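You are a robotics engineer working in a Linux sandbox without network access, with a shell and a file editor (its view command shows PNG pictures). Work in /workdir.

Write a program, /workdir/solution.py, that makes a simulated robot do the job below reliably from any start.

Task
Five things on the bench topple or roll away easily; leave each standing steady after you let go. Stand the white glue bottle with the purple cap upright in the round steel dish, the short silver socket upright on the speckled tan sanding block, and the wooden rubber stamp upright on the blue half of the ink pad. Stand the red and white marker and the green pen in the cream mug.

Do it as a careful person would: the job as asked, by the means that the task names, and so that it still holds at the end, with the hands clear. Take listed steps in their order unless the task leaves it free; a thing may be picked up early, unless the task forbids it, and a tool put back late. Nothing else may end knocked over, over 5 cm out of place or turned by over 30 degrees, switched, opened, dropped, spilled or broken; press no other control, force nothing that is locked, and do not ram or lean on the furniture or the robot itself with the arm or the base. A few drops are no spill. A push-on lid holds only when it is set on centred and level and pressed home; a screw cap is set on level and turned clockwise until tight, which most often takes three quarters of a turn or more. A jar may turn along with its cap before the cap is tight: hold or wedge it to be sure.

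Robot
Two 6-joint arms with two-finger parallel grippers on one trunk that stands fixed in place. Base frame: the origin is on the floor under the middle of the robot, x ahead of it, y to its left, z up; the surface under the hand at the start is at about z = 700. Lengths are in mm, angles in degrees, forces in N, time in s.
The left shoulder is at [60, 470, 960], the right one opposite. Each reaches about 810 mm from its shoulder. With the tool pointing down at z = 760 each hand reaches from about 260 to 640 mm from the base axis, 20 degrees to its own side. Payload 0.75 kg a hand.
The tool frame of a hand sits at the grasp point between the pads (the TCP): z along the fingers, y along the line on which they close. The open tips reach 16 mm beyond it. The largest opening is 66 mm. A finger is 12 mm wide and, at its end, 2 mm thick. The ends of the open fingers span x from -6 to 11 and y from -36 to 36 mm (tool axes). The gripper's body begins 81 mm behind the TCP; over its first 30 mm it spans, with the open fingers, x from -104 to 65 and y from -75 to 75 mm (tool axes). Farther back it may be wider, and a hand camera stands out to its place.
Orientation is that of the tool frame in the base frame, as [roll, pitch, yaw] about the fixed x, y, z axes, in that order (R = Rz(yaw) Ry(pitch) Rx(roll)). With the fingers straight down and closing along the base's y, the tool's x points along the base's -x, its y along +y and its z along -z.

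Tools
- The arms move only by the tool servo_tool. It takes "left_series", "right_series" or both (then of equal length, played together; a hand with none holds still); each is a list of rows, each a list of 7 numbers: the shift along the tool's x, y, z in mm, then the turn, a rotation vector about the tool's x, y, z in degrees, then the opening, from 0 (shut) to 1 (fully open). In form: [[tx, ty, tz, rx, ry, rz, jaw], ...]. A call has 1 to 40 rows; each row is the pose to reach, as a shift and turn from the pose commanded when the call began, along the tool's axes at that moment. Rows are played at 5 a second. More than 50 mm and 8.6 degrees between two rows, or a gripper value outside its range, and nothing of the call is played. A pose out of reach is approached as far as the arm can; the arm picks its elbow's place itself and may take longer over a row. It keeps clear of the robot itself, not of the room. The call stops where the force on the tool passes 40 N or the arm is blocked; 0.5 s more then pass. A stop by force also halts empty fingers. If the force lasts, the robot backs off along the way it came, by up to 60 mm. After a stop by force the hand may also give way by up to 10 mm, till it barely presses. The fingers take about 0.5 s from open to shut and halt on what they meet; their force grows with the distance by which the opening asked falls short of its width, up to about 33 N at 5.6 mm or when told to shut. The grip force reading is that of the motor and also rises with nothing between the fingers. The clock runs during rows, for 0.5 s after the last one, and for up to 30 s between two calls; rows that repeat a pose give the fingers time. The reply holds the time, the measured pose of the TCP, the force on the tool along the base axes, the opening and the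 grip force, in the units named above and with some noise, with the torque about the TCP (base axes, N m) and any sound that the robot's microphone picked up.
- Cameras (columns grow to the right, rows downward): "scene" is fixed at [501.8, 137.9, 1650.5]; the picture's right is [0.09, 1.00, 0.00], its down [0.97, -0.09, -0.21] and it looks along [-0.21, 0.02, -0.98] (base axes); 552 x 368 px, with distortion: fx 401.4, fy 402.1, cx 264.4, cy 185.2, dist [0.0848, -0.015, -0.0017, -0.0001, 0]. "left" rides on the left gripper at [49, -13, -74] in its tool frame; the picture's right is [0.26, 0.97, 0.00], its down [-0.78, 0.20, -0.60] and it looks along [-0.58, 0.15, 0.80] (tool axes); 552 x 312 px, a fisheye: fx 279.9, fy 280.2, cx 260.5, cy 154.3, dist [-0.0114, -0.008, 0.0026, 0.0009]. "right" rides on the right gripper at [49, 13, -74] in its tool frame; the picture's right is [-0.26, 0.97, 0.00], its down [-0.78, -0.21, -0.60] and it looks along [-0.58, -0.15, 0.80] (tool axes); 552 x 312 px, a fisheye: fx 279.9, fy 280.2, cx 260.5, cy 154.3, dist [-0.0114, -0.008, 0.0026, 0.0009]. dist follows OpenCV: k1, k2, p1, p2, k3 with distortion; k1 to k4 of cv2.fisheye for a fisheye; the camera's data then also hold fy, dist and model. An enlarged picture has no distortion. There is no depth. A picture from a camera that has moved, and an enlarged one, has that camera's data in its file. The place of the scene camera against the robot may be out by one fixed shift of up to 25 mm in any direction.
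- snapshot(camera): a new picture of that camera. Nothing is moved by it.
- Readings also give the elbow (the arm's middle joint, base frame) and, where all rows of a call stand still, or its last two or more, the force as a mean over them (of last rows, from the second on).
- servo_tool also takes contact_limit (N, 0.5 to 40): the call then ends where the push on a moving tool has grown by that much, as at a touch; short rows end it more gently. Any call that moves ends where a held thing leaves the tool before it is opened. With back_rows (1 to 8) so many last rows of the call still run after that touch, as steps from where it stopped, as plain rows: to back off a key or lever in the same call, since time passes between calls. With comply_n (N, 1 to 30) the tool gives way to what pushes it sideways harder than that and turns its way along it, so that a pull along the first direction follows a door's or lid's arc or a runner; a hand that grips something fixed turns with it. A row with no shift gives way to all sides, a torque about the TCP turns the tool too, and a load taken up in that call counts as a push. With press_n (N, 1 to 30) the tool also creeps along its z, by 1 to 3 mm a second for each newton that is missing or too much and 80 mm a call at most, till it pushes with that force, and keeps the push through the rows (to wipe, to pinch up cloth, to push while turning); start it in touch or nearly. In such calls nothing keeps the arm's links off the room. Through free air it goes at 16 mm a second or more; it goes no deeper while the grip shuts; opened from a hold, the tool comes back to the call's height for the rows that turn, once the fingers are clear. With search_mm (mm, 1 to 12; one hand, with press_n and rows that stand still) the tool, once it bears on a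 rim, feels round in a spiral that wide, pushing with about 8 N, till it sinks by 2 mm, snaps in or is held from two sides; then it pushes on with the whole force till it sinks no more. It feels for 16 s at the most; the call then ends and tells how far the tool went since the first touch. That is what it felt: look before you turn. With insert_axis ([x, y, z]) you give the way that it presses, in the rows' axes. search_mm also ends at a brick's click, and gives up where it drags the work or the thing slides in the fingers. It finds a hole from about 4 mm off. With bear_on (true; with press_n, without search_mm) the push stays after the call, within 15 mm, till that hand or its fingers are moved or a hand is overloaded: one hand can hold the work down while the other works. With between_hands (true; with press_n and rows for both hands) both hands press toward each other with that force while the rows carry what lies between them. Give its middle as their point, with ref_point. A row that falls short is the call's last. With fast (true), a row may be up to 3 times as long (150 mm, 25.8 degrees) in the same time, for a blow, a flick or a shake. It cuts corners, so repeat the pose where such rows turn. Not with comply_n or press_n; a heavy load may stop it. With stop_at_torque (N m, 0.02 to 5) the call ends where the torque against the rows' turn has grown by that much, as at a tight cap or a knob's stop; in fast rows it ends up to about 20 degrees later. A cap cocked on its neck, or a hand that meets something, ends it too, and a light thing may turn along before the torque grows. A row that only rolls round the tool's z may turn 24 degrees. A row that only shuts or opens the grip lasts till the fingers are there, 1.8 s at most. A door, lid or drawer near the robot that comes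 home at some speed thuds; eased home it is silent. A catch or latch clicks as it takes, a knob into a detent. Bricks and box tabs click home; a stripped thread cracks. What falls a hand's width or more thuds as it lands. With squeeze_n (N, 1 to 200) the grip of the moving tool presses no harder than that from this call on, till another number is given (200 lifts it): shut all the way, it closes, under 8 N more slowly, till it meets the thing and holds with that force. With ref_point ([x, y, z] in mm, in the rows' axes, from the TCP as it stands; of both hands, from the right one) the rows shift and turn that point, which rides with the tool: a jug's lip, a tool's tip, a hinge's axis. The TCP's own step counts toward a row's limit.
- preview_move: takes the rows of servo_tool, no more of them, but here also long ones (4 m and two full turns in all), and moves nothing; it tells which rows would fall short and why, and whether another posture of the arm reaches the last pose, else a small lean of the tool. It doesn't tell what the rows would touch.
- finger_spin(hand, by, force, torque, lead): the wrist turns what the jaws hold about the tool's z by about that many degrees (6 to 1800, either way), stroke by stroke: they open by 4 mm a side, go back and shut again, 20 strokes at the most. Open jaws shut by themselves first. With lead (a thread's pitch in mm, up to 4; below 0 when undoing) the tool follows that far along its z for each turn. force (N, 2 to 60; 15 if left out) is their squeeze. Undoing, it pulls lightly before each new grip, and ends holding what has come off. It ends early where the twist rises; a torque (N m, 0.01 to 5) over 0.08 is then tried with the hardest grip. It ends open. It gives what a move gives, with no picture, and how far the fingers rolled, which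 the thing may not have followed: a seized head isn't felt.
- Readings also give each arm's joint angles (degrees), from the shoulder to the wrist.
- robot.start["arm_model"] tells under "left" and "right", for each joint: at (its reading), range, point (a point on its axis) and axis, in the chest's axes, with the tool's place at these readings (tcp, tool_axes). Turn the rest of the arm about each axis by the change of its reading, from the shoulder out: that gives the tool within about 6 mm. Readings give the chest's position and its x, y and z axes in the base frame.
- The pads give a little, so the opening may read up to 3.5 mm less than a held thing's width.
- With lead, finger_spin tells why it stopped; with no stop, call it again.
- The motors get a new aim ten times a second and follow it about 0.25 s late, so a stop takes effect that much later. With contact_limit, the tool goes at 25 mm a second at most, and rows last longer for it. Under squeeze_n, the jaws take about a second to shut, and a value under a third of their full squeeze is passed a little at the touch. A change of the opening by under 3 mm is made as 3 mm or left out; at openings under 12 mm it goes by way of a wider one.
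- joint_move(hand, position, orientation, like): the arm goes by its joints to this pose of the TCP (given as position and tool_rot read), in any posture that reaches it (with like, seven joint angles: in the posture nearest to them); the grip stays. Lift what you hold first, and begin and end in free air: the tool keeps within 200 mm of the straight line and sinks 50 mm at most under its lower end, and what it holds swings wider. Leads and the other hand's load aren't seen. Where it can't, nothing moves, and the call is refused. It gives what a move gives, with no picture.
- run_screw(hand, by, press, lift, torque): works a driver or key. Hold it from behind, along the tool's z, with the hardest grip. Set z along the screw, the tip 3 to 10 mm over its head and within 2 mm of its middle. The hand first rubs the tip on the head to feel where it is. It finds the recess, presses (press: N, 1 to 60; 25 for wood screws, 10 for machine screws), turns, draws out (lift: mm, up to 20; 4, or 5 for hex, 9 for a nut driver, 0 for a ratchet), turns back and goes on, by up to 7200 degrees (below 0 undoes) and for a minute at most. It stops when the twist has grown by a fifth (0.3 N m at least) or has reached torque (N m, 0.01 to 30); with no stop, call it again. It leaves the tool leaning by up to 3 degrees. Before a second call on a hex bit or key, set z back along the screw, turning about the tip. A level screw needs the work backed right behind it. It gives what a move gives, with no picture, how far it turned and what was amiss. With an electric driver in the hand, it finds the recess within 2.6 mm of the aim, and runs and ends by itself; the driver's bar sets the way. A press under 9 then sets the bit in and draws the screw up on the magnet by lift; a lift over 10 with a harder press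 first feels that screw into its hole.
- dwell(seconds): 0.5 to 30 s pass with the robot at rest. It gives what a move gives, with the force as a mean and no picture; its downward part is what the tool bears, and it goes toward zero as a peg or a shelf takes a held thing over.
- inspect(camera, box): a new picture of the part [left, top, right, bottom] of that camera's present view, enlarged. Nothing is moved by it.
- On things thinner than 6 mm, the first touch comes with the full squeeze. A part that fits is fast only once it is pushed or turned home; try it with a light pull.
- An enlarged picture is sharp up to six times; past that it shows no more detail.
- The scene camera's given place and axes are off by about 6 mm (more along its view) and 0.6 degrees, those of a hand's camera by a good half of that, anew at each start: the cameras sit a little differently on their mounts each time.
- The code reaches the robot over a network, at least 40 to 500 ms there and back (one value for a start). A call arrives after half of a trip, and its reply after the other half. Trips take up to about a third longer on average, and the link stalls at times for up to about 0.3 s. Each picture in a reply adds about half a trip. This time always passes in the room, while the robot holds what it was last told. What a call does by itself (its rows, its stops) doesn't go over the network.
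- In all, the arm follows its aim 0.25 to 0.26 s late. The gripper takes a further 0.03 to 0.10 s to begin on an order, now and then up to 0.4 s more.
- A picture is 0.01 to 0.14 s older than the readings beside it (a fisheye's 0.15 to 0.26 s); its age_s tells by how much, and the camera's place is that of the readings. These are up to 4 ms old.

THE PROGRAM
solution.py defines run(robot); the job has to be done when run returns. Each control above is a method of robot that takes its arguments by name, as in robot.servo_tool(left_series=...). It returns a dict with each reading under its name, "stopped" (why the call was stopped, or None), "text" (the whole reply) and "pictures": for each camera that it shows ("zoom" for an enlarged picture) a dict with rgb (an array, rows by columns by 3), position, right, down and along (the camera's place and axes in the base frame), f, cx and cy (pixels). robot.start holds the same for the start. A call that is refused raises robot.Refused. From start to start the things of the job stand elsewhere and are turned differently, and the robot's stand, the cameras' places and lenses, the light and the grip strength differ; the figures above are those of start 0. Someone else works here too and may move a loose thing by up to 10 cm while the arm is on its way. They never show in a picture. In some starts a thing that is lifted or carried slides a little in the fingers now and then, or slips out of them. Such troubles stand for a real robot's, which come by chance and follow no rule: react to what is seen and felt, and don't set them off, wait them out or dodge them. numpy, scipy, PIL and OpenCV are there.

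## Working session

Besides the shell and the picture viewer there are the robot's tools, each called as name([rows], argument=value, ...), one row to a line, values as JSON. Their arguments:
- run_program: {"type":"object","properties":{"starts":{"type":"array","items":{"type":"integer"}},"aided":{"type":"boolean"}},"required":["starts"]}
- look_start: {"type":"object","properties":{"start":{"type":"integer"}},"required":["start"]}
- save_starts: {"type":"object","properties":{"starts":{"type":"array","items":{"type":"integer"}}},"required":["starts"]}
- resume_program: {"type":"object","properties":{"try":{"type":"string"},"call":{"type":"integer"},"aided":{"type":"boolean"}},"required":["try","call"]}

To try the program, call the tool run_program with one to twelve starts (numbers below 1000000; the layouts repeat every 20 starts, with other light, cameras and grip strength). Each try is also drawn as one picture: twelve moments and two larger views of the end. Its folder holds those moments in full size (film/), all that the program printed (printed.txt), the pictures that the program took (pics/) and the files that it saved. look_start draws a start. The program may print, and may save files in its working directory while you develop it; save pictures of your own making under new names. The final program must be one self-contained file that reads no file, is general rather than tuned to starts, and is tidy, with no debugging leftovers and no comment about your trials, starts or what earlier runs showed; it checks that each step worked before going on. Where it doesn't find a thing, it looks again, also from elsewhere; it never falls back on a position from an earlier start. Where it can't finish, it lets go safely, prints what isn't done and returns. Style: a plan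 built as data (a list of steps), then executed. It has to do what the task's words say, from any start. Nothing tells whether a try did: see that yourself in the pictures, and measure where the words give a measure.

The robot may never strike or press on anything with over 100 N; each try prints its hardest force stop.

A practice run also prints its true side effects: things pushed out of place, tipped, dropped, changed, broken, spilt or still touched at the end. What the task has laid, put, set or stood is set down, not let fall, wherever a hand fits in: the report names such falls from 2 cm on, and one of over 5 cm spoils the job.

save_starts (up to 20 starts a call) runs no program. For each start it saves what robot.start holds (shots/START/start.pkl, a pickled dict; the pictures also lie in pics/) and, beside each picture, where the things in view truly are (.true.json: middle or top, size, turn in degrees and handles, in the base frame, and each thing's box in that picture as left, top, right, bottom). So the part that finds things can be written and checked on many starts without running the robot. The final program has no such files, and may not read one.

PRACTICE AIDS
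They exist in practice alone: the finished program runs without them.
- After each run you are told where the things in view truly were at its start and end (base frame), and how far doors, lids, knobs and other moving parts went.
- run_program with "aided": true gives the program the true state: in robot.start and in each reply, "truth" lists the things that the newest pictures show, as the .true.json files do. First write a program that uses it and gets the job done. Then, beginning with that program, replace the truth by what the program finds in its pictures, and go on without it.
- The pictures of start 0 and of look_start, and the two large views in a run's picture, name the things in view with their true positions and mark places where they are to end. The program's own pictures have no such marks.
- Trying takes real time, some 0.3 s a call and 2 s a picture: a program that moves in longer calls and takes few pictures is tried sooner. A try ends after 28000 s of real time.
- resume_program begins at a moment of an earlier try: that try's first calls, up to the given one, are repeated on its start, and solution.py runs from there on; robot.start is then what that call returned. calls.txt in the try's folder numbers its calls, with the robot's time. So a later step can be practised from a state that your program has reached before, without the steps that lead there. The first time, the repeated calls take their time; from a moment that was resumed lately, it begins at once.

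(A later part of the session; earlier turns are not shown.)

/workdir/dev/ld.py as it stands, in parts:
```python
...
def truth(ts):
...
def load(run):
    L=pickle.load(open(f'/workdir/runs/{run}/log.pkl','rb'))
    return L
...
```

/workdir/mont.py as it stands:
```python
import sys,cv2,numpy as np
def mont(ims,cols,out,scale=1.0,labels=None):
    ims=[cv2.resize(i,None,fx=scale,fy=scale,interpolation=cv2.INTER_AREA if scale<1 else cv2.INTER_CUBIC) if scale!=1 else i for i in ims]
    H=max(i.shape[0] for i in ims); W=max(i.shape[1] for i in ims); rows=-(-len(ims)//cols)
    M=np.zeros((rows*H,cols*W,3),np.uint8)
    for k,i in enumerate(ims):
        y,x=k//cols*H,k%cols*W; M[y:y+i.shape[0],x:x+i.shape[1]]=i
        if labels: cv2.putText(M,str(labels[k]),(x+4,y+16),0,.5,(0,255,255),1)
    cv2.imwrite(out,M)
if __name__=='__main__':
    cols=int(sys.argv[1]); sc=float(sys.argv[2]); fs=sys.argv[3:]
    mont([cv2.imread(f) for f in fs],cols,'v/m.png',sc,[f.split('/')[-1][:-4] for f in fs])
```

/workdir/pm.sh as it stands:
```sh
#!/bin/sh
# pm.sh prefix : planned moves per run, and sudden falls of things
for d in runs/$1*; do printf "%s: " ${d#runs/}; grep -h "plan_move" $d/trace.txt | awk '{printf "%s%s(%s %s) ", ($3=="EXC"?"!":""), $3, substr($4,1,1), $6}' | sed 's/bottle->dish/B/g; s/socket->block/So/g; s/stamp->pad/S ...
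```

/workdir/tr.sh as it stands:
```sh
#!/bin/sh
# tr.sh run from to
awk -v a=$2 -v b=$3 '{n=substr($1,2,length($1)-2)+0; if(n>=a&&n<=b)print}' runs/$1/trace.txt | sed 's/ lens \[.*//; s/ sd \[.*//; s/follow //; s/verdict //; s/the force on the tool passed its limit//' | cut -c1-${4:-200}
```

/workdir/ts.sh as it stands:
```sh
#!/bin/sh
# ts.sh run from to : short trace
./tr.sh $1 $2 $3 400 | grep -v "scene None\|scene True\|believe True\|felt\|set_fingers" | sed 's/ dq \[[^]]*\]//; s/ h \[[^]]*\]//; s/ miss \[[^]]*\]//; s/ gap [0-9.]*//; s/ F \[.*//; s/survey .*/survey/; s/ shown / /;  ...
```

run_program(starts=[55,56,57,58,59,60,61,62,63,64], aided=true)

```text
start 55: the program ran to its end; ended at 651 s after 332 calls; force stops 0; side effects: none; picture: runs/021_start55/film.png
truly, at the start (base frame, mm): glue bottle middle [279.0, -335.0, 787.0], turned 1.0 degrees; screw dish top [500.0, -240.0, 714.0], turned -90.0 degrees; 19 mm socket middle [388.0, -256.0, 714.0], turned -87.0 degrees; sanding block middle [550.0, -100.0, 715.0], turned -90.0 degrees; rubber stamp middle [547.0, 28.0, 739.0], turned 64.0 degrees; ink pad top [474.0, 175.0, 714.0], turned 118.0 degrees; marker pen middle [268.0, -150.0, 709.0], turned 138.0 degrees; mug middle [378.0, -7.0, 747.0], turned 105.0 degrees; pen middle [248.0, -3.0, 705.0], turned 54.0 degrees; spray bottle trigger middle [494.0, -466.0, 925.0], turned to -0.0 degrees (shut 0.0, open 20.0); ink pad middle [442.0, 158.0, 708.0], turned 118.0 degrees; spray bottle middle [530.0, -460.0, 835.0], turned 10.0 degrees; steel parts dish middle [500.0, -240.0, 721.0], turned -90.0 degrees; spare plate screw middle [493.0, -342.0, 704.0], turned -70.0 degrees; spare plate screw middle [478.0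, -404.0, 704.0], turned 170.0 degrees; spare plate screw middle [524.0, -358.0, 704.0], turned 40.0 degrees
truly, at the end (base frame, mm): glue bottle middle [507.0, -238.0, 801.0], turned 4.0 degrees; screw dish top [500.0, -240.0, 714.0], turned -90.0 degrees; 19 mm socket middle [555.0, -97.0, 744.0], turned -30.0 degrees; sanding block middle [550.0, -100.0, 715.0], turned -90.0 degrees; rubber stamp middle [474.0, 173.0, 753.0], turned -63.0 degrees; ink pad top [474.0, 175.0, 714.0], turned 118.0 degrees; marker pen middle [393.0, -7.0, 774.0], turned -116.0 degrees; mug middle [378.0, -7.0, 747.0], turned 105.0 degrees; pen middle [392.0, -27.0, 767.0], turned 13.0 degrees
truly, parts that move: spray bottle trigger turns from 0 (shut) to 20 (open) degrees: -0 at the start, -0 to -0 on the way, -0 at the end; parts drawer slides from 0 (shut) to 330 (open) mm: 0 at the start, 0 to 0 on the way, 0 at the end; spare castor wheel turns from 0 (shut) to 360 (open) degrees: -0 at the start, -0 to -0 on the way, -0 at the end; tool drawer slides from 0 (shut) to 330 (open) mm: 0 at the start, 0 to 0 on the way, 0 at the end; lever keeper screw turns from 0 (shut) to 1080 (open) degrees: 0 at the start, 0 to 0 on the way, 0 at the end
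stamp to pad: the pad isn't where it was
done: all five things stand in their places
calls 332 time 649.2 real 1060

start 56: the program ran to its end; ended at 662 s after 349 calls; force stops 0; side effects: none; picture: runs/021_start56/film.png
truly, at the start (base frame, mm): glue bottle middle [323.0, -65.0, 787.0], turned 107.0 degrees; screw dish top [550.0, 10.0, 714.0], turned -90.0 degrees; 19 mm socket middle [399.0, 135.0, 714.0], turned -86.0 degrees; sanding block middle [600.0, 150.0, 715.0], turned -90.0 degrees; rubber stamp middle [607.0, 281.0, 739.0], turned -125.0 degrees; ink pad top [393.0, 367.0, 714.0], turned -126.0 degrees; marker pen middle [293.0, 58.0, 709.0], turned 69.0 degrees; mug middle [488.0, 170.0, 747.0], turned 0.0 degrees; pen middle [279.0, 319.0, 705.0], turned -84.0 degrees; spray bottle trigger middle [544.0, -216.0, 925.0], turned to -0.0 degrees (shut 0.0, open 20.0); ink pad middle [422.0, 346.0, 708.0], turned -126.0 degrees; spray bottle middle [580.0, -210.0, 835.0], turned 10.0 degrees; steel parts dish middle [550.0, 10.0, 721.0], turned -90.0 degrees; spare plate screw middle [544.0, -92.0, 704.0], turned -70.0 degrees; spare plate screw middle [528.0, -154.0, 704.0], turned 170.0 degrees; spare plate screw middle [574.0, -108.0, 704.0], turned 40.0 degrees
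truly, at the end (base frame, mm): glue bottle middle [546.0, 11.0, 801.0], turned 170.0 degrees; screw dish top [550.0, 10.0, 714.0], turned -90.0 degrees; 19 mm socket middle [600.0, 152.0, 744.0], turned -111.0 degrees; sanding block middle [600.0, 150.0, 715.0], turned -90.0 degrees; rubber stamp middle [393.0, 367.0, 753.0], turned -126.0 degrees; ink pad top [393.0, 367.0, 714.0], turned -126.0 degrees; marker pen middle [469.0, 155.0, 772.0], turned -108.0 degrees; mug middle [488.0, 170.0, 747.0], turned 0.0 degrees; pen middle [455.0, 164.0, 768.0], turned 84.0 degrees
truly, parts that move: spray bottle trigger turns from 0 (shut) to 20 (open) degrees: -0 at the start, -0 to -0 on the way, -0 at the end; spare castor wheel turns from 0 (shut) to 360 (open) degrees: -0 at the start, -0 to -0 on the way, -0 at the end; parts drawer slides from 0 (shut) to 330 (open) mm: 0 at the start, 0 to 0 on the way, 0 at the end; tool drawer slides from 0 (shut) to 330 (open) mm: 0 at the start, 0 to 0 on the way, 0 at the end
bottle to dish: the bottle slipped out of the fingers
pen to mug: the pen slipped out of the fingers
done: all five things stand in their places
calls 349 time 660.9 real 998

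start 57: the program ran to its end; ended at 610 s after 320 calls; force stops 0; side effects: none; picture: runs/021_start57/film.png
truly, at the start (base frame, mm): glue bottle middle [231.0, -384.0, 787.0], turned -1.0 degrees; screw dish top [500.0, -340.0, 714.0], turned -90.0 degrees; 19 mm socket middle [489.0, -181.0, 714.0], turned -155.0 degrees; sanding block middle [550.0, -200.0, 715.0], turned -90.0 degrees; rubber stamp middle [569.0, -83.0, 739.0], turned -34.0 degrees; ink pad top [445.0, 57.0, 714.0], turned -15.0 degrees; marker pen middle [233.0, -278.0, 709.0], turned -60.0 degrees; mug middle [385.0, -159.0, 747.0], turned -17.0 degrees; pen middle [255.0, -37.0, 705.0], turned 111.0 degrees; spray bottle trigger middle [494.0, -566.0, 925.0], turned to -0.0 degrees (shut 0.0, open 20.0); ink pad middle [454.0, 92.0, 708.0], turned -15.0 degrees; steel parts dish middle [500.0, -340.0, 721.0], turned -90.0 degrees; spare plate screw middle [494.0, -442.0, 704.0], turned -70.0 degrees; spray bottle middle [530.0, -560.0, 835.0], turned 10.0 degrees; spare plate screw middle [478.0, -504.0, 704.0], turned 170.0 degrees; spare plate screw middle [524.0, -458.0, 704.0], turned 40.0 degrees
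truly, at the end (base frame, mm): glue bottle middle [506.0, -336.0, 801.0], turned 42.0 degrees; screw dish top [500.0, -340.0, 714.0], turned -90.0 degrees; 19 mm socket middle [548.0, -199.0, 744.0], turned 30.0 degrees; sanding block middle [550.0, -200.0, 715.0], turned -90.0 degrees; rubber stamp middle [447.0, 58.0, 753.0], turned -16.0 degrees; ink pad top [445.0, 57.0, 714.0], turned -15.0 degrees; marker pen middle [352.0, -148.0, 772.0], turned 172.0 degrees; mug middle [385.0, -159.0, 747.0], turned -17.0 degrees; pen middle [374.0, -146.0, 765.0], turned -92.0 degrees
truly, parts that move: spray bottle trigger turns from 0 (shut) to 20 (open) degrees: -0 at the start, -0 to -0 on the way, -0 at the end; parts drawer slides from 0 (shut) to 330 (open) mm: 0 at the start, 0 to 0 on the way, 0 at the end; spare castor wheel turns from 0 (shut) to 360 (open) degrees: -0 at the start, -0 to -0 on the way, -0 at the end; tool drawer slides from 0 (shut) to 330 (open) mm: 0 at the start, 0 to 0 on the way, 0 at the end
marker to mug: the marker isn't where it was
pen to mug: the pen slipped out of the fingers
done: all five things stand in their places
calls 320 time 608.9 real 960

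start 58: the program ran to its end; ended at 536 s after 269 calls; force stops 0; side effects: none; picture: runs/021_start58/film.png
truly, at the start (base frame, mm): glue bottle middle [340.0, -342.0, 787.0], turned 131.0 degrees; screw dish top [500.0, -240.0, 714.0], turned -90.0 degrees; 19 mm socket middle [372.0, -168.0, 714.0], turned -9.0 degrees; sanding block middle [550.0, -100.0, 715.0], turned -90.0 degrees; rubber stamp middle [482.0, -18.0, 739.0], turned 74.0 degrees; ink pad top [287.0, 182.0, 714.0], turned -103.0 degrees; marker pen middle [245.0, -203.0, 709.0], turned -142.0 degrees; mug middle [375.0, -75.0, 747.0], turned 100.0 degrees; pen middle [267.0, -74.0, 705.0], turned -118.0 degrees; spray bottle trigger middle [494.0, -466.0, 925.0], turned to -0.0 degrees (shut 0.0, open 20.0); spray bottle middle [530.0, -460.0, 835.0], turned 10.0 degrees; ink pad middle [322.0, 174.0, 708.0], turned -103.0 degrees; spare plate screw middle [494.0, -342.0, 704.0], turned -70.0 degrees; spare plate screw middle [478.0, -404.0, 704.0], turned 170.0 degrees; steel parts dish middle [500.0, -240.0, 721.0], turned -90.0 degrees; spare plate screw middle [524.0, -358.0, 704.0], turned 40.0 degrees
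truly, at the end (base frame, mm): glue bottle middle [506.0, -237.0, 801.0], turned 129.0 degrees; screw dish top [500.0, -240.0, 714.0], turned -90.0 degrees; 19 mm socket middle [551.0, -103.0, 744.0], turned -75.0 degrees; sanding block middle [550.0, -100.0, 715.0], turned -90.0 degrees; rubber stamp middle [287.0, 179.0, 753.0], turned -93.0 degrees; ink pad top [287.0, 182.0, 714.0], turned -103.0 degrees; marker pen middle [377.0, -78.0, 771.0], turned -104.0 degrees; mug middle [375.0, -75.0, 747.0], turned 100.0 degrees; pen middle [391.0, -86.0, 766.0], turned 80.0 degrees
truly, parts that move: spray bottle trigger turns from 0 (shut) to 20 (open) degrees: -0 at the start, -0 to -0 on the way, -0 at the end; spare castor wheel turns from 0 (shut) to 360 (open) degrees: -0 at the start, -0 to -0 on the way, -0 at the end; parts drawer slides from 0 (shut) to 330 (open) mm: 0 at the start, 0 to 0 on the way, 0 at the end; tool drawer slides from 0 (shut) to 330 (open) mm: 0 at the start, 0 to 0 on the way, 0 at the end
done: all five things stand in their places
calls 269 time 533.8 real 806

start 59: the program ran to its end; ended at 530 s after 270 calls; force stops 0; side effects: none; picture: runs/021_start59/film.png
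truly, at the start (base frame, mm): glue bottle middle [288.0, -280.0, 787.0], turned -22.0 degrees; screw dish top [550.0, -190.0, 714.0], turned -90.0 degrees; 19 mm socket middle [399.0, -90.0, 714.0], turned -57.0 degrees; sanding block middle [546.0, -27.0, 715.0], turned -114.0 degrees; rubber stamp middle [578.0, 101.0, 739.0], turned -79.0 degrees; ink pad top [389.0, 215.0, 714.0], turned -58.0 degrees; marker pen middle [376.0, -162.0, 709.0], turned -4.0 degrees; mug middle [409.0, 67.0, 747.0], turned 123.0 degrees; pen middle [260.0, 102.0, 705.0], turned 85.0 degrees; ink pad middle [420.0, 234.0, 708.0], turned -58.0 degrees; steel parts dish middle [550.0, -190.0, 721.0], turned -90.0 degrees; spare plate screw middle [544.0, -292.0, 704.0], turned -70.0 degrees; spray bottle middle [580.0, -410.0, 835.0], turned 10.0 degrees; spare plate screw middle [528.0, -354.0, 704.0], turned 170.0 degrees
truly, at the end (base frame, mm): glue bottle middle [554.0, -188.0, 801.0], turned -39.0 degrees; screw dish top [550.0, -190.0, 714.0], turned -90.0 degrees; 19 mm socket middle [542.0, -28.0, 744.0], turned -24.0 degrees; sanding block middle [546.0, -27.0, 715.0], turned -114.0 degrees; rubber stamp middle [390.0, 213.0, 753.0], turned 126.0 degrees; ink pad top [389.0, 215.0, 714.0], turned -58.0 degrees; marker pen middle [430.0, 61.0, 771.0], turned -148.0 degrees; mug middle [409.0, 67.0, 747.0], turned 123.0 degrees; pen middle [412.0, 37.0, 767.0], turned -55.0 degrees
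truly, parts that move: parts drawer slides from 0 (shut) to 330 (open) mm: 0 at the start, 0 to 0 on the way, 0 at the end; spare castor wheel turns from 0 (shut) to 360 (open) degrees: -0 at the start, -0 to -0 on the way, -0 at the end; tool drawer slides from 0 (shut) to 330 (open) mm: 0 at the start, 0 to 0 on the way, 0 at the end; worn castor wheel turns from 0 (shut) to 360 (open) degrees: -0 at the start, -0 to -0 on the way, -0 at the end
done: all five things stand in their places
calls 270 time 528.8 real 828

start 60: the program ran to its end; ended at 589 s after 306 calls; force stops 0; side effects: none; picture: runs/021_start60/film.png
truly, at the start (base frame, mm): glue bottle middle [369.0, -38.0, 787.0], turned -178.0 degrees; screw dish top [550.0, 10.0, 714.0], turned -90.0 degrees; 19 mm socket middle [386.0, 184.0, 714.0], turned 153.0 degrees; sanding block middle [600.0, 150.0, 715.0], turned -90.0 degrees; rubber stamp middle [604.0, 279.0, 739.0], turned -121.0 degrees; ink pad top [392.0, 383.0, 714.0], turned -120.0 degrees; marker pen middle [309.0, 90.0, 709.0], turned -107.0 degrees; mug middle [488.0, 170.0, 747.0], turned 0.0 degrees; pen middle [288.0, 251.0, 705.0], turned 99.0 degrees; spray bottle trigger middle [544.0, -216.0, 925.0], turned to -0.0 degrees (shut 0.0, open 20.0); steel parts dish middle [550.0, 10.0, 721.0], turned -90.0 degrees; spare plate screw middle [544.0, -92.0, 704.0], turned -70.0 degrees; spray bottle middle [580.0, -210.0, 835.0], turned 10.0 degrees; spare plate screw middle [528.0, -154.0, 704.0], turned 170.0 degrees; spare plate screw middle [574.0, -108.0, 704.0], turned 40.0 degrees; ink pad middle [423.0, 365.0, 708.0], turned -120.0 degrees
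truly, at the end (base frame, mm): glue bottle middle [550.0, 8.0, 801.0], turned 159.0 degrees; screw dish top [550.0, 10.0, 714.0], turned -90.0 degrees; 19 mm socket middle [599.0, 148.0, 744.0], turned 107.0 degrees; sanding block middle [600.0, 150.0, 715.0], turned -90.0 degrees; rubber stamp middle [393.0, 381.0, 753.0], turned -120.0 degrees; ink pad top [392.0, 383.0, 714.0], turned -120.0 degrees; marker pen middle [461.0, 157.0, 772.0], turned -119.0 degrees; mug middle [488.0, 170.0, 747.0], turned 0.0 degrees; pen middle [479.0, 162.0, 766.0], turned 85.0 degrees
truly, parts that move: spray bottle trigger turns from 0 (shut) to 20 (open) degrees: -0 at the start, -0 to -0 on the way, -0 at the end; parts drawer slides from 0 (shut) to 330 (open) mm: 0 at the start, 0 to 0 on the way, 0 at the end; spare castor wheel turns from 0 (shut) to 360 (open) degrees: -0 at the start, -0 to -0 on the way, -0 at the end; tool drawer slides from 0 (shut) to 330 (open) mm: 0 at the start, 0 to 0 on the way, 0 at the end
marker to mug: the marker isn't where it was
done: all five things stand in their places
calls 306 time 586.8 real 883

start 61: the program ran to its end; ended at 631 s after 293 calls; force stops 0; side effects: none; picture: runs/021_start61/film.png
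truly, at the start (base frame, mm): glue bottle middle [311.0, -70.0, 787.0], turned -16.0 degrees; screw dish top [550.0, 10.0, 714.0], turned -90.0 degrees; 19 mm socket middle [425.0, 84.0, 714.0], turned 132.0 degrees; sanding block middle [600.0, 150.0, 715.0], turned -90.0 degrees; rubber stamp middle [574.0, 282.0, 739.0], turned 23.0 degrees; ink pad top [467.0, 419.0, 714.0], turned -86.0 degrees; marker pen middle [309.0, 42.0, 709.0], turned 82.0 degrees; mug middle [470.0, 191.0, 747.0], turned 168.0 degrees; pen middle [294.0, 270.0, 705.0], turned -72.0 degrees; spray bottle trigger middle [544.0, -216.0, 925.0], turned to -0.0 degrees (shut 0.0, open 20.0); ink pad middle [503.0, 421.0, 708.0], turned -86.0 degrees; steel parts dish middle [550.0, 10.0, 721.0], turned -90.0 degrees; spare plate screw middle [544.0, -92.0, 704.0], turned -70.0 degrees; spray bottle middle [580.0, -210.0, 835.0], turned 10.0 degrees; spare plate screw middle [528.0, -154.0, 704.0], turned 170.0 degrees
truly, at the end (base frame, mm): glue bottle middle [551.0, 16.0, 801.0], turned 70.0 degrees; screw dish top [550.0, 10.0, 714.0], turned -90.0 degrees; 19 mm socket middle [599.0, 149.0, 744.0], turned 62.0 degrees; sanding block middle [600.0, 150.0, 715.0], turned -90.0 degrees; rubber stamp middle [472.0, 417.0, 753.0], turned 95.0 degrees; ink pad top [467.0, 419.0, 714.0], turned -86.0 degrees; marker pen middle [501.0, 194.0, 771.0], turned 38.0 degrees; mug middle [470.0, 191.0, 747.0], turned 168.0 degrees; pen middle [486.0, 203.0, 767.0], turned -145.0 degrees
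truly, parts that move: spray bottle trigger turns from 0 (shut) to 20 (open) degrees: -0 at the start, -0 to -0 on the way, -0 at the end; parts drawer slides from 0 (shut) to 330 (open) mm: 0 at the start, 0 to 0 on the way, 0 at the end; spare castor wheel turns from 0 (shut) to 360 (open) degrees: -0 at the start, -0 to -0 on the way, -0 at the end; tool drawer slides from 0 (shut) to 330 (open) mm: 0 at the start, 0 to 0 on the way, 0 at the end
pen to mug: the pen isn't where it was
done: all five things stand in their places
calls 293 time 630.1 real 911

start 62: the program ran to its end; ended at 532 s after 268 calls; force stops 0; side effects: none; picture: runs/021_start62/film.png
truly, at the start (base frame, mm): glue bottle middle [355.0, -84.0, 787.0], turned -157.0 degrees; screw dish top [500.0, -40.0, 714.0], turned -90.0 degrees; 19 mm socket middle [321.0, 33.0, 714.0], turned 127.0 degrees; sanding block middle [550.0, 100.0, 715.0], turned -90.0 degrees; rubber stamp middle [572.0, 227.0, 739.0], turned 44.0 degrees; ink pad top [459.0, 226.0, 714.0], turned 23.0 degrees; marker pen middle [279.0, 131.0, 709.0], turned -158.0 degrees; mug middle [438.0, 120.0, 747.0], turned 0.0 degrees; pen middle [279.0, 308.0, 705.0], turned 5.0 degrees; spray bottle trigger middle [494.0, -266.0, 925.0], turned to -0.0 degrees (shut 0.0, open 20.0); steel parts dish middle [500.0, -40.0, 721.0], turned -90.0 degrees; spare plate screw middle [494.0, -142.0, 704.0], turned -70.0 degrees; spare plate screw middle [478.0, -204.0, 704.0], turned 170.0 degrees; spare plate screw middle [524.0, -158.0, 704.0], turned 40.0 degrees; spray bottle middle [530.0, -260.0, 835.0], turned 10.0 degrees; ink pad middle [445.0, 259.0, 708.0], turned 23.0 degrees
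truly, at the end (base frame, mm): glue bottle middle [502.0, -38.0, 801.0], turned -165.0 degrees; screw dish top [500.0, -40.0, 714.0], turned -90.0 degrees; 19 mm socket middle [553.0, 98.0, 744.0], turned 149.0 degrees; sanding block middle [550.0, 100.0, 715.0], turned -90.0 degrees; rubber stamp middle [463.0, 220.0, 753.0], turned 26.0 degrees; ink pad top [460.0, 226.0, 714.0], turned 23.0 degrees; marker pen middle [427.0, 135.0, 772.0], turned -141.0 degrees; mug middle [438.0, 120.0, 747.0], turned 0.0 degrees; pen middle [432.0, 118.0, 767.0], turned 34.0 degrees
truly, parts that move: spray bottle trigger turns from 0 (shut) to 20 (open) degrees: -0 at the start, -0 to -0 on the way, -0 at the end; spare castor wheel turns from 0 (shut) to 360 (open) degrees: -0 at the start, -0 to -0 on the way, -0 at the end; parts drawer slides from 0 (shut) to 330 (open) mm: 0 at the start, 0 to 0 on the way, 0 at the end; raised staple slides from 0 (shut) to 4 (open) mm: 0 at the start, 0 to 0 on the way, 0 at the end; tool drawer slides from 0 (shut) to 330 (open) mm: 0 at the start, 0 to 0 on the way, 0 at the end
done: all five things stand in their places
calls 268 time 530.0 real 793

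start 63: the program ran to its end; ended at 469 s after 279 calls; force stops 0; side effects: none; picture: runs/021_start63/film.png
truly, at the start (base frame, mm): glue bottle middle [362.0, -281.0, 787.0], turned -5.0 degrees; screw dish top [500.0, -240.0, 714.0], turned -90.0 degrees; 19 mm socket middle [390.0, -154.0, 714.0], turned -157.0 degrees; sanding block middle [550.0, -100.0, 715.0], turned -90.0 degrees; rubber stamp middle [484.0, 79.0, 739.0], turned -127.0 degrees; ink pad top [329.0, 167.0, 714.0], turned -89.0 degrees; marker pen middle [265.0, -130.0, 709.0], turned 2.0 degrees; mug middle [437.0, -67.0, 747.0], turned -162.0 degrees; pen middle [328.0, 55.0, 705.0], turned 10.0 degrees; ink pad middle [365.0, 168.0, 708.0], turned -89.0 degrees; spray bottle trigger middle [494.0, -466.0, 925.0], turned to -0.0 degrees (shut 0.0, open 20.0); steel parts dish middle [500.0, -240.0, 721.0], turned -90.0 degrees; spare plate screw middle [493.0, -342.0, 704.0], turned -70.0 degrees; spray bottle middle [530.0, -460.0, 835.0], turned 10.0 degrees; spare plate screw middle [524.0, -358.0, 704.0], turned 40.0 degrees; spare plate screw middle [478.0, -404.0, 704.0], turned 170.0 degrees
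truly, at the end (base frame, mm): glue bottle middle [504.0, -238.0, 801.0], turned -11.0 degrees; screw dish top [500.0, -240.0, 714.0], turned -90.0 degrees; 19 mm socket middle [551.0, -115.0, 744.0], turned 144.0 degrees; sanding block middle [550.0, -100.0, 715.0], turned -90.0 degrees; rubber stamp middle [336.0, 164.0, 753.0], turned -88.0 degrees; ink pad top [329.0, 167.0, 714.0], turned -89.0 degrees; marker pen middle [466.0, -66.0, 770.0], turned -16.0 degrees; mug middle [437.0, -67.0, 747.0], turned -162.0 degrees; pen middle [463.0, -50.0, 767.0], turned 173.0 degrees
truly, parts that move: spray bottle trigger turns from 0 (shut) to 20 (open) degrees: -0 at the start, -0 to -0 on the way, -0 at the end; parts drawer slides from 0 (shut) to 330 (open) mm: 0 at the start, 0 to 0 on the way, 0 at the end; spare castor wheel turns from 0 (shut) to 360 (open) degrees: -0 at the start, -0 to -0 on the way, -0 at the end; tool drawer slides from 0 (shut) to 330 (open) mm: 0 at the start, 0 to 0 on the way, 0 at the end
done: all five things stand in their places
calls 279 time 467.8 real 720

start 64: the program ran to its end; ended at 655 s after 308 calls; force stops 0; side effects: none; picture: runs/021_start64/film.png
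truly, at the start (base frame, mm): glue bottle middle [253.0, -164.0, 787.0], turned -32.0 degrees; screw dish top [500.0, -40.0, 714.0], turned -90.0 degrees; 19 mm socket middle [324.0, 150.0, 714.0], turned 97.0 degrees; sanding block middle [550.0, 100.0, 715.0], turned -90.0 degrees; rubber stamp middle [583.0, 231.0, 739.0], turned -139.0 degrees; ink pad top [316.0, 350.0, 714.0], turned -88.0 degrees; marker pen middle [278.0, -34.0, 709.0], turned 98.0 degrees; mug middle [438.0, 120.0, 747.0], turned 0.0 degrees; pen middle [362.0, 224.0, 705.0], turned -16.0 degrees; spray bottle trigger middle [494.0, -266.0, 925.0], turned to -0.0 degrees (shut 0.0, open 20.0); steel parts dish middle [500.0, -40.0, 721.0], turned -90.0 degrees; spare plate screw middle [494.0, -142.0, 704.0], turned -70.0 degrees; spare plate screw middle [478.0, -204.0, 704.0], turned 170.0 degrees; spare plate screw middle [524.0, -158.0, 704.0], turned 40.0 degrees; spray bottle middle [530.0, -260.0, 835.0], turned 10.0 degrees; ink pad middle [352.0, 352.0, 708.0], turned -88.0 degrees
truly, at the end (base frame, mm): glue bottle middle [500.0, -37.0, 801.0], turned 38.0 degrees; screw dish top [500.0, -40.0, 714.0], turned -90.0 degrees; 19 mm socket middle [552.0, 98.0, 744.0], turned 91.0 degrees; sanding block middle [551.0, 99.0, 715.0], turned -90.0 degrees; rubber stamp middle [317.0, 349.0, 753.0], turned -87.0 degrees; ink pad top [316.0, 350.0, 714.0], turned -88.0 degrees; marker pen middle [431.0, 129.0, 772.0], turned 33.0 degrees; mug middle [438.0, 120.0, 747.0], turned 0.0 degrees; pen middle [433.0, 115.0, 766.0], turned -149.0 degrees
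truly, parts that move: spray bottle trigger turns from 0 (shut) to 20 (open) degrees: -0 at the start, -0 to -0 on the way, -0 at the end; parts drawer slides from 0 (shut) to 330 (open) mm: 0 at the start, 0 to 0 on the way, 0 at the end; spare castor wheel turns from 0 (shut) to 360 (open) degrees: -0 at the start, -0 to -0 on the way, -0 at the end; raised staple slides from 0 (shut) to 4 (open) mm: 0 at the start, 0 to 0 on the way, 0 at the end; tool drawer slides from 0 (shut) to 330 (open) mm: 0 at the start, 0 to 0 on the way, 0 at the end
pen to mug: the pen slipped out of the fingers
done: all five things stand in their places
calls 308 time 651.9 real 1005
```

```bash
cd /workdir; ./pm.sh 021; for s in 56 57 64; do grep -B5 "STOPPED" runs/021_start$s/trace.txt | grep -v "believe\|verdict\|felt" | sed 's/ miss.*gap/ gap/; s/; the commanded.*//' | cut -c1-100; done; grep -n "plan_move\|EXC" runs/021_start55/trace.txt | cut -c1-100
```

```text
021_start55: B(r 0.0) So(r 1.1) St(l 1.8) St(l 0.0) M(r 1.7) P(l 5.7) 
021_start56: B(l 1.5) B(l 1.4) So(l 2.4) St(l 0.8) M(l 1.5) P(l 3.5) P(l 3.4) 
021_start57: B(r 0.2) So(r 1.5) St(r 1.4) M(r 1.8) M(r 1.7) P(r 4.6) P(r 4.6) 
021_start58: B(r 0.0) So(r 1.3) St(l 3.1) M(r 4.9) P(r 6.6) 
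021_start59: B(r 0.3) So(r 1.6) St(l 1.6) M(r 2.0) P(l 4.8) 
021_start60: B(l 1.5) So(l 2.4) St(l 0.7) M(l 1.8) M(l 1.6) P(l 3.8) 
021_start61: B(r 1.5) So(l 2.6) St(l 0.1) M(l 1.5) P(l 3.6) P(l 3.6) 
021_start62: B(r 0.4) So(l 1.1) St(l 0.1) M(l 2.7) P(l 3.7) 
021_start63: B(r 0.0) So(r 2.8) St(l 0.3) M(r 2.2) P(r 4.2) FALL [265] TRUTH pen [451 -39 782] -> [463 -50 767] tilt 104 
021_start64: B(r 0.7) So(l 2.1) St(l 0.5) M(l 1.8) P(l 3.8) P(l 3.8) 
[28] STOPPED stopped in row 6 (left hand): the held thing left the tool
--
[275] spot block 0.00 1.00 [0 0 15] z1.00
[276] STOPPED stopped in row 12 (left hand): the held thing left the tool
[246] touch_down -0.3 after [-2.1 -0.1 -0.3]
[247] set_fingers 1 -> 10.8
[248] set_fingers 0.0 -> 11.1
[249] STOPPED stopped in row 5 (right hand): the held thing left the tool
[239] STOPPED stopped in row 11 (left hand): the held thing left the tool
2:[9] plan_move bottle->dish right cost 0.0 tilt 4>4 q [31 -4 140 -0 40 2] [28 32 81 -0 62 1]
62:[58] plan_move socket->block right cost 1.1 tilt 24>24 q [44 33 122 -62 23 116] [39 53 69 -8 34 1
116:[104] plan_move stamp->pad left cost 1.8 tilt 34>34 q [-42 58 60 -4 28 6] [-46 38 97 52 36 -98]
181:[170] plan_move stamp->pad left cost 0.0 tilt 4>4 q [-59 32 106 4 36 -17] [-37 42 82 2 50 9]
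236:[215] plan_move marker->mug right cost 1.7 tilt 45>-39 q [30 46 108 52 56 -149] [42 44 76 44 59 
299:[271] plan_move pen->mug left cost 5.7 tilt 23>-50 q [-57 45 94 -32 36 93] [-68 42 87 76 27 79]
```

```bash
cd /workdir && ./ts.sh 021_start55 122 170 120 | fold -w 4000; python3 - <<'EOF'
exec(open('dev/ld.py').read())
# where things were when they slipped
for run,n0,name in (('020_start46',59,'bottle'),('020_start47',188,'marker'),('021_start56',28,'bottle'),('021_start56',276,'pen'),('021_start57',249,'pen'),('021_start64',239,'pen')):
    L=load(run); s=[]
    for n in range(n0-5,n0+6):
        T=truth(L[n][2].get('truth',[])).get(name); o=L[n][2]
        side='left' if 'left_series' in L[n0][1] else 'right'
        if T and side+'_position' in o: s.append(f"{n}: hand z{o[side+'_position'][2]:.0f} thing {T[0].astype(int)} t{T[2]}")
    print(run,name,'; '.join(s))
EOF
```

```text
[122] l p28 at [547 28 800];[124] l p28 at [475 174 844];[125] l p28 at [475 174 813];[126] pad hand False 0.90 0.53 d [13.0 5.4 0.0];[127] pad scene False 0.00 0.09 d [-4.5 -16.0 0.0];[127] spot pad 0.00 1.00 [0 0 7] z1.00;[127] spot pad 0.29 0.24 [451 160 707] z1.00;[130] l p28 at [549 25 833];[131] l p28 at [549 27 805];[138] spot pad 0.00 1.00 [0 0 7] z1.00;[141] l p28 at [301 120 901];[142] l p28 at [300 120 799];[145] l p12 at [298 120 789];[157] touch_down -0.2 after [-2.0 -1.2 -0.1];[159] l p12 touch at [347 128 838];[162] l p40 at [49 294 1082];[170] spot pad 0.88 1.00 [475 173 707] z1.00;[170] survey;[170] plan_move stamp->pad left cost 0.0 tilt 4>4 q [-59 32 106 4 36 -17] [-37 42 82 2 50 9];
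020_start46 bottle 54: hand z848 thing [ 307 -161  788] t0; 55: hand z848 thing [ 307 -161  788] t0; 56: hand z860 thing [ 306 -160  799] t1; 59: hand z893 thing [ 304 -158  787] t0; 60: hand z893 thing [ 304 -158  787] t0; 61: hand z936 thing [ 304 -158  787] t0; 62: hand z1078 thing [ 304 -158  787] t0; 63: hand z1078 thing [ 304 -158  787] t0
020_start47 marker 183: hand z721 thing [ 297 -234  709] t1; 184: hand z721 thing [ 298 -234  709] t1; 185: hand z738 thing [ 299 -232  726] t1; 188: hand z808 thing [ 290 -225  710] t72; 189: hand z808 thing [ 290 -225  710] t72; 190: hand z1077 thing [ 290 -225  710] t72; 191: hand z1081 thing [ 290 -225  710] t72; 192: hand z1080 thing [ 290 -225  710] t72
021_start56 bottle 23: hand z842 thing [323 -65 788] t0; 24: hand z842 thing [323 -66 788] t0; 25: hand z855 thing [324 -67 801] t0; 28: hand z893 thing [325 -69 787] t0; 29: hand z893 thing [325 -69 787] t0; 30: hand z922 thing [325 -69 787] t0; 31: hand z1080 thing [325 -69 787] t0; 32: hand z1081 thing [325 -69 787] t0; 33: hand z1080 thing [325 -69 787] t0
021_start56 pen 271: hand z721 thing [279 319 705] t1; 272: hand z721 thing [279 319 705] t1; 273: hand z735 thing [281 319 720] t0; 276: hand z794 thing [275 331 705] t0; 277: hand z794 thing [275 331 705] t0; 278: hand z1039 thing [275 331 705] t0; 279: hand z1082 thing [275 331 705] t0; 280: hand z1081 thing [275 331 705] t0
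021_start57 pen 244: hand z716 thing [255 -37 705] t0; 245: hand z716 thing [255 -37 705] t0; 246: hand z716 thing [255 -37 705] t0; 247: hand z716 thing [252 -38 705] t1; 248: hand z716 thing [252 -38 705] t1; 249: hand z730 thing [252 -38 705] t18; 250: hand z731 thing [252 -38 705] t18; 251: hand z783 thing [252 -38 705] t18; 252: hand z1105 thing [252 -38 705] t18; 253: hand z1080 thing [252 -38 705] t18; 254: hand z1079 thing [252 -38 705] t18
021_start64 pen 234: hand z720 thing [363 225 706] t38; 235: hand z720 thing [363 225 706] t38; 236: hand z735 thing [364 225 721] t38; 239: hand z792 thing [357 228 704] t54; 240: hand z792 thing [357 228 704] t54; 241: hand z1082 thing [357 228 704] t54; 242: hand z1081 thing [357 228 704] t54
```

```bash
cd /workdir; ls; cat build.sh; wc -l src/*.py
```

```text
build.sh
chk.py
dev
e1.py
ev.sh
mont.py
pics
pm.sh
runs
shots
solution.py
src
start0
t1.py
t10.py
t11.py
t12.py
t13.py
t14.py
t15.py
t16.py
t17.py
t18.py
t19.py
t2.py
t20.py
t21.py
t22.py
t23.py
t24.py
t25.py
t26.py
t27.py
t28.py
t29.py
t3.py
t30.py
t31.py
t32.py
t33.py
t34.py
t35.py
t36.py
t37.py
t38.py
t39.py
t4.py
t40.py
t41.py
t42.py
t43.py
t44.py
t45.py
t46.py
t47.py
t48.py
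t49.py
t5.py
t50.py
t51.py
t52.py
t53.py
t54.py
t55.py
t56.py
t57.py
t58.py
t59.py
t6.py
t60.py
t61.py
t62.py
t63.py
t64.py
t65.py
t7.py
t8.py
tab.py
tr.sh
ts.sh
v
#!/bin/sh
# ./build.sh [dev]
cd /workdir; cat src/*.py > solution.py; [ "$1" = dev ] && cat dev/tail.py >> solution.py; python3 -c "import ast;ast.parse(open('solution.py').read())"; wc -l solution.py
  105 src/a_base.py
   63 src/b_things.py
  230 src/c1_view.py
  162 src/c2_find.py
   68 src/d_kin.py
  307 src/e_arm.py
  280 src/f_bench.py
  255 src/g_plan.py
  242 src/h_job.py
 1712 total
```

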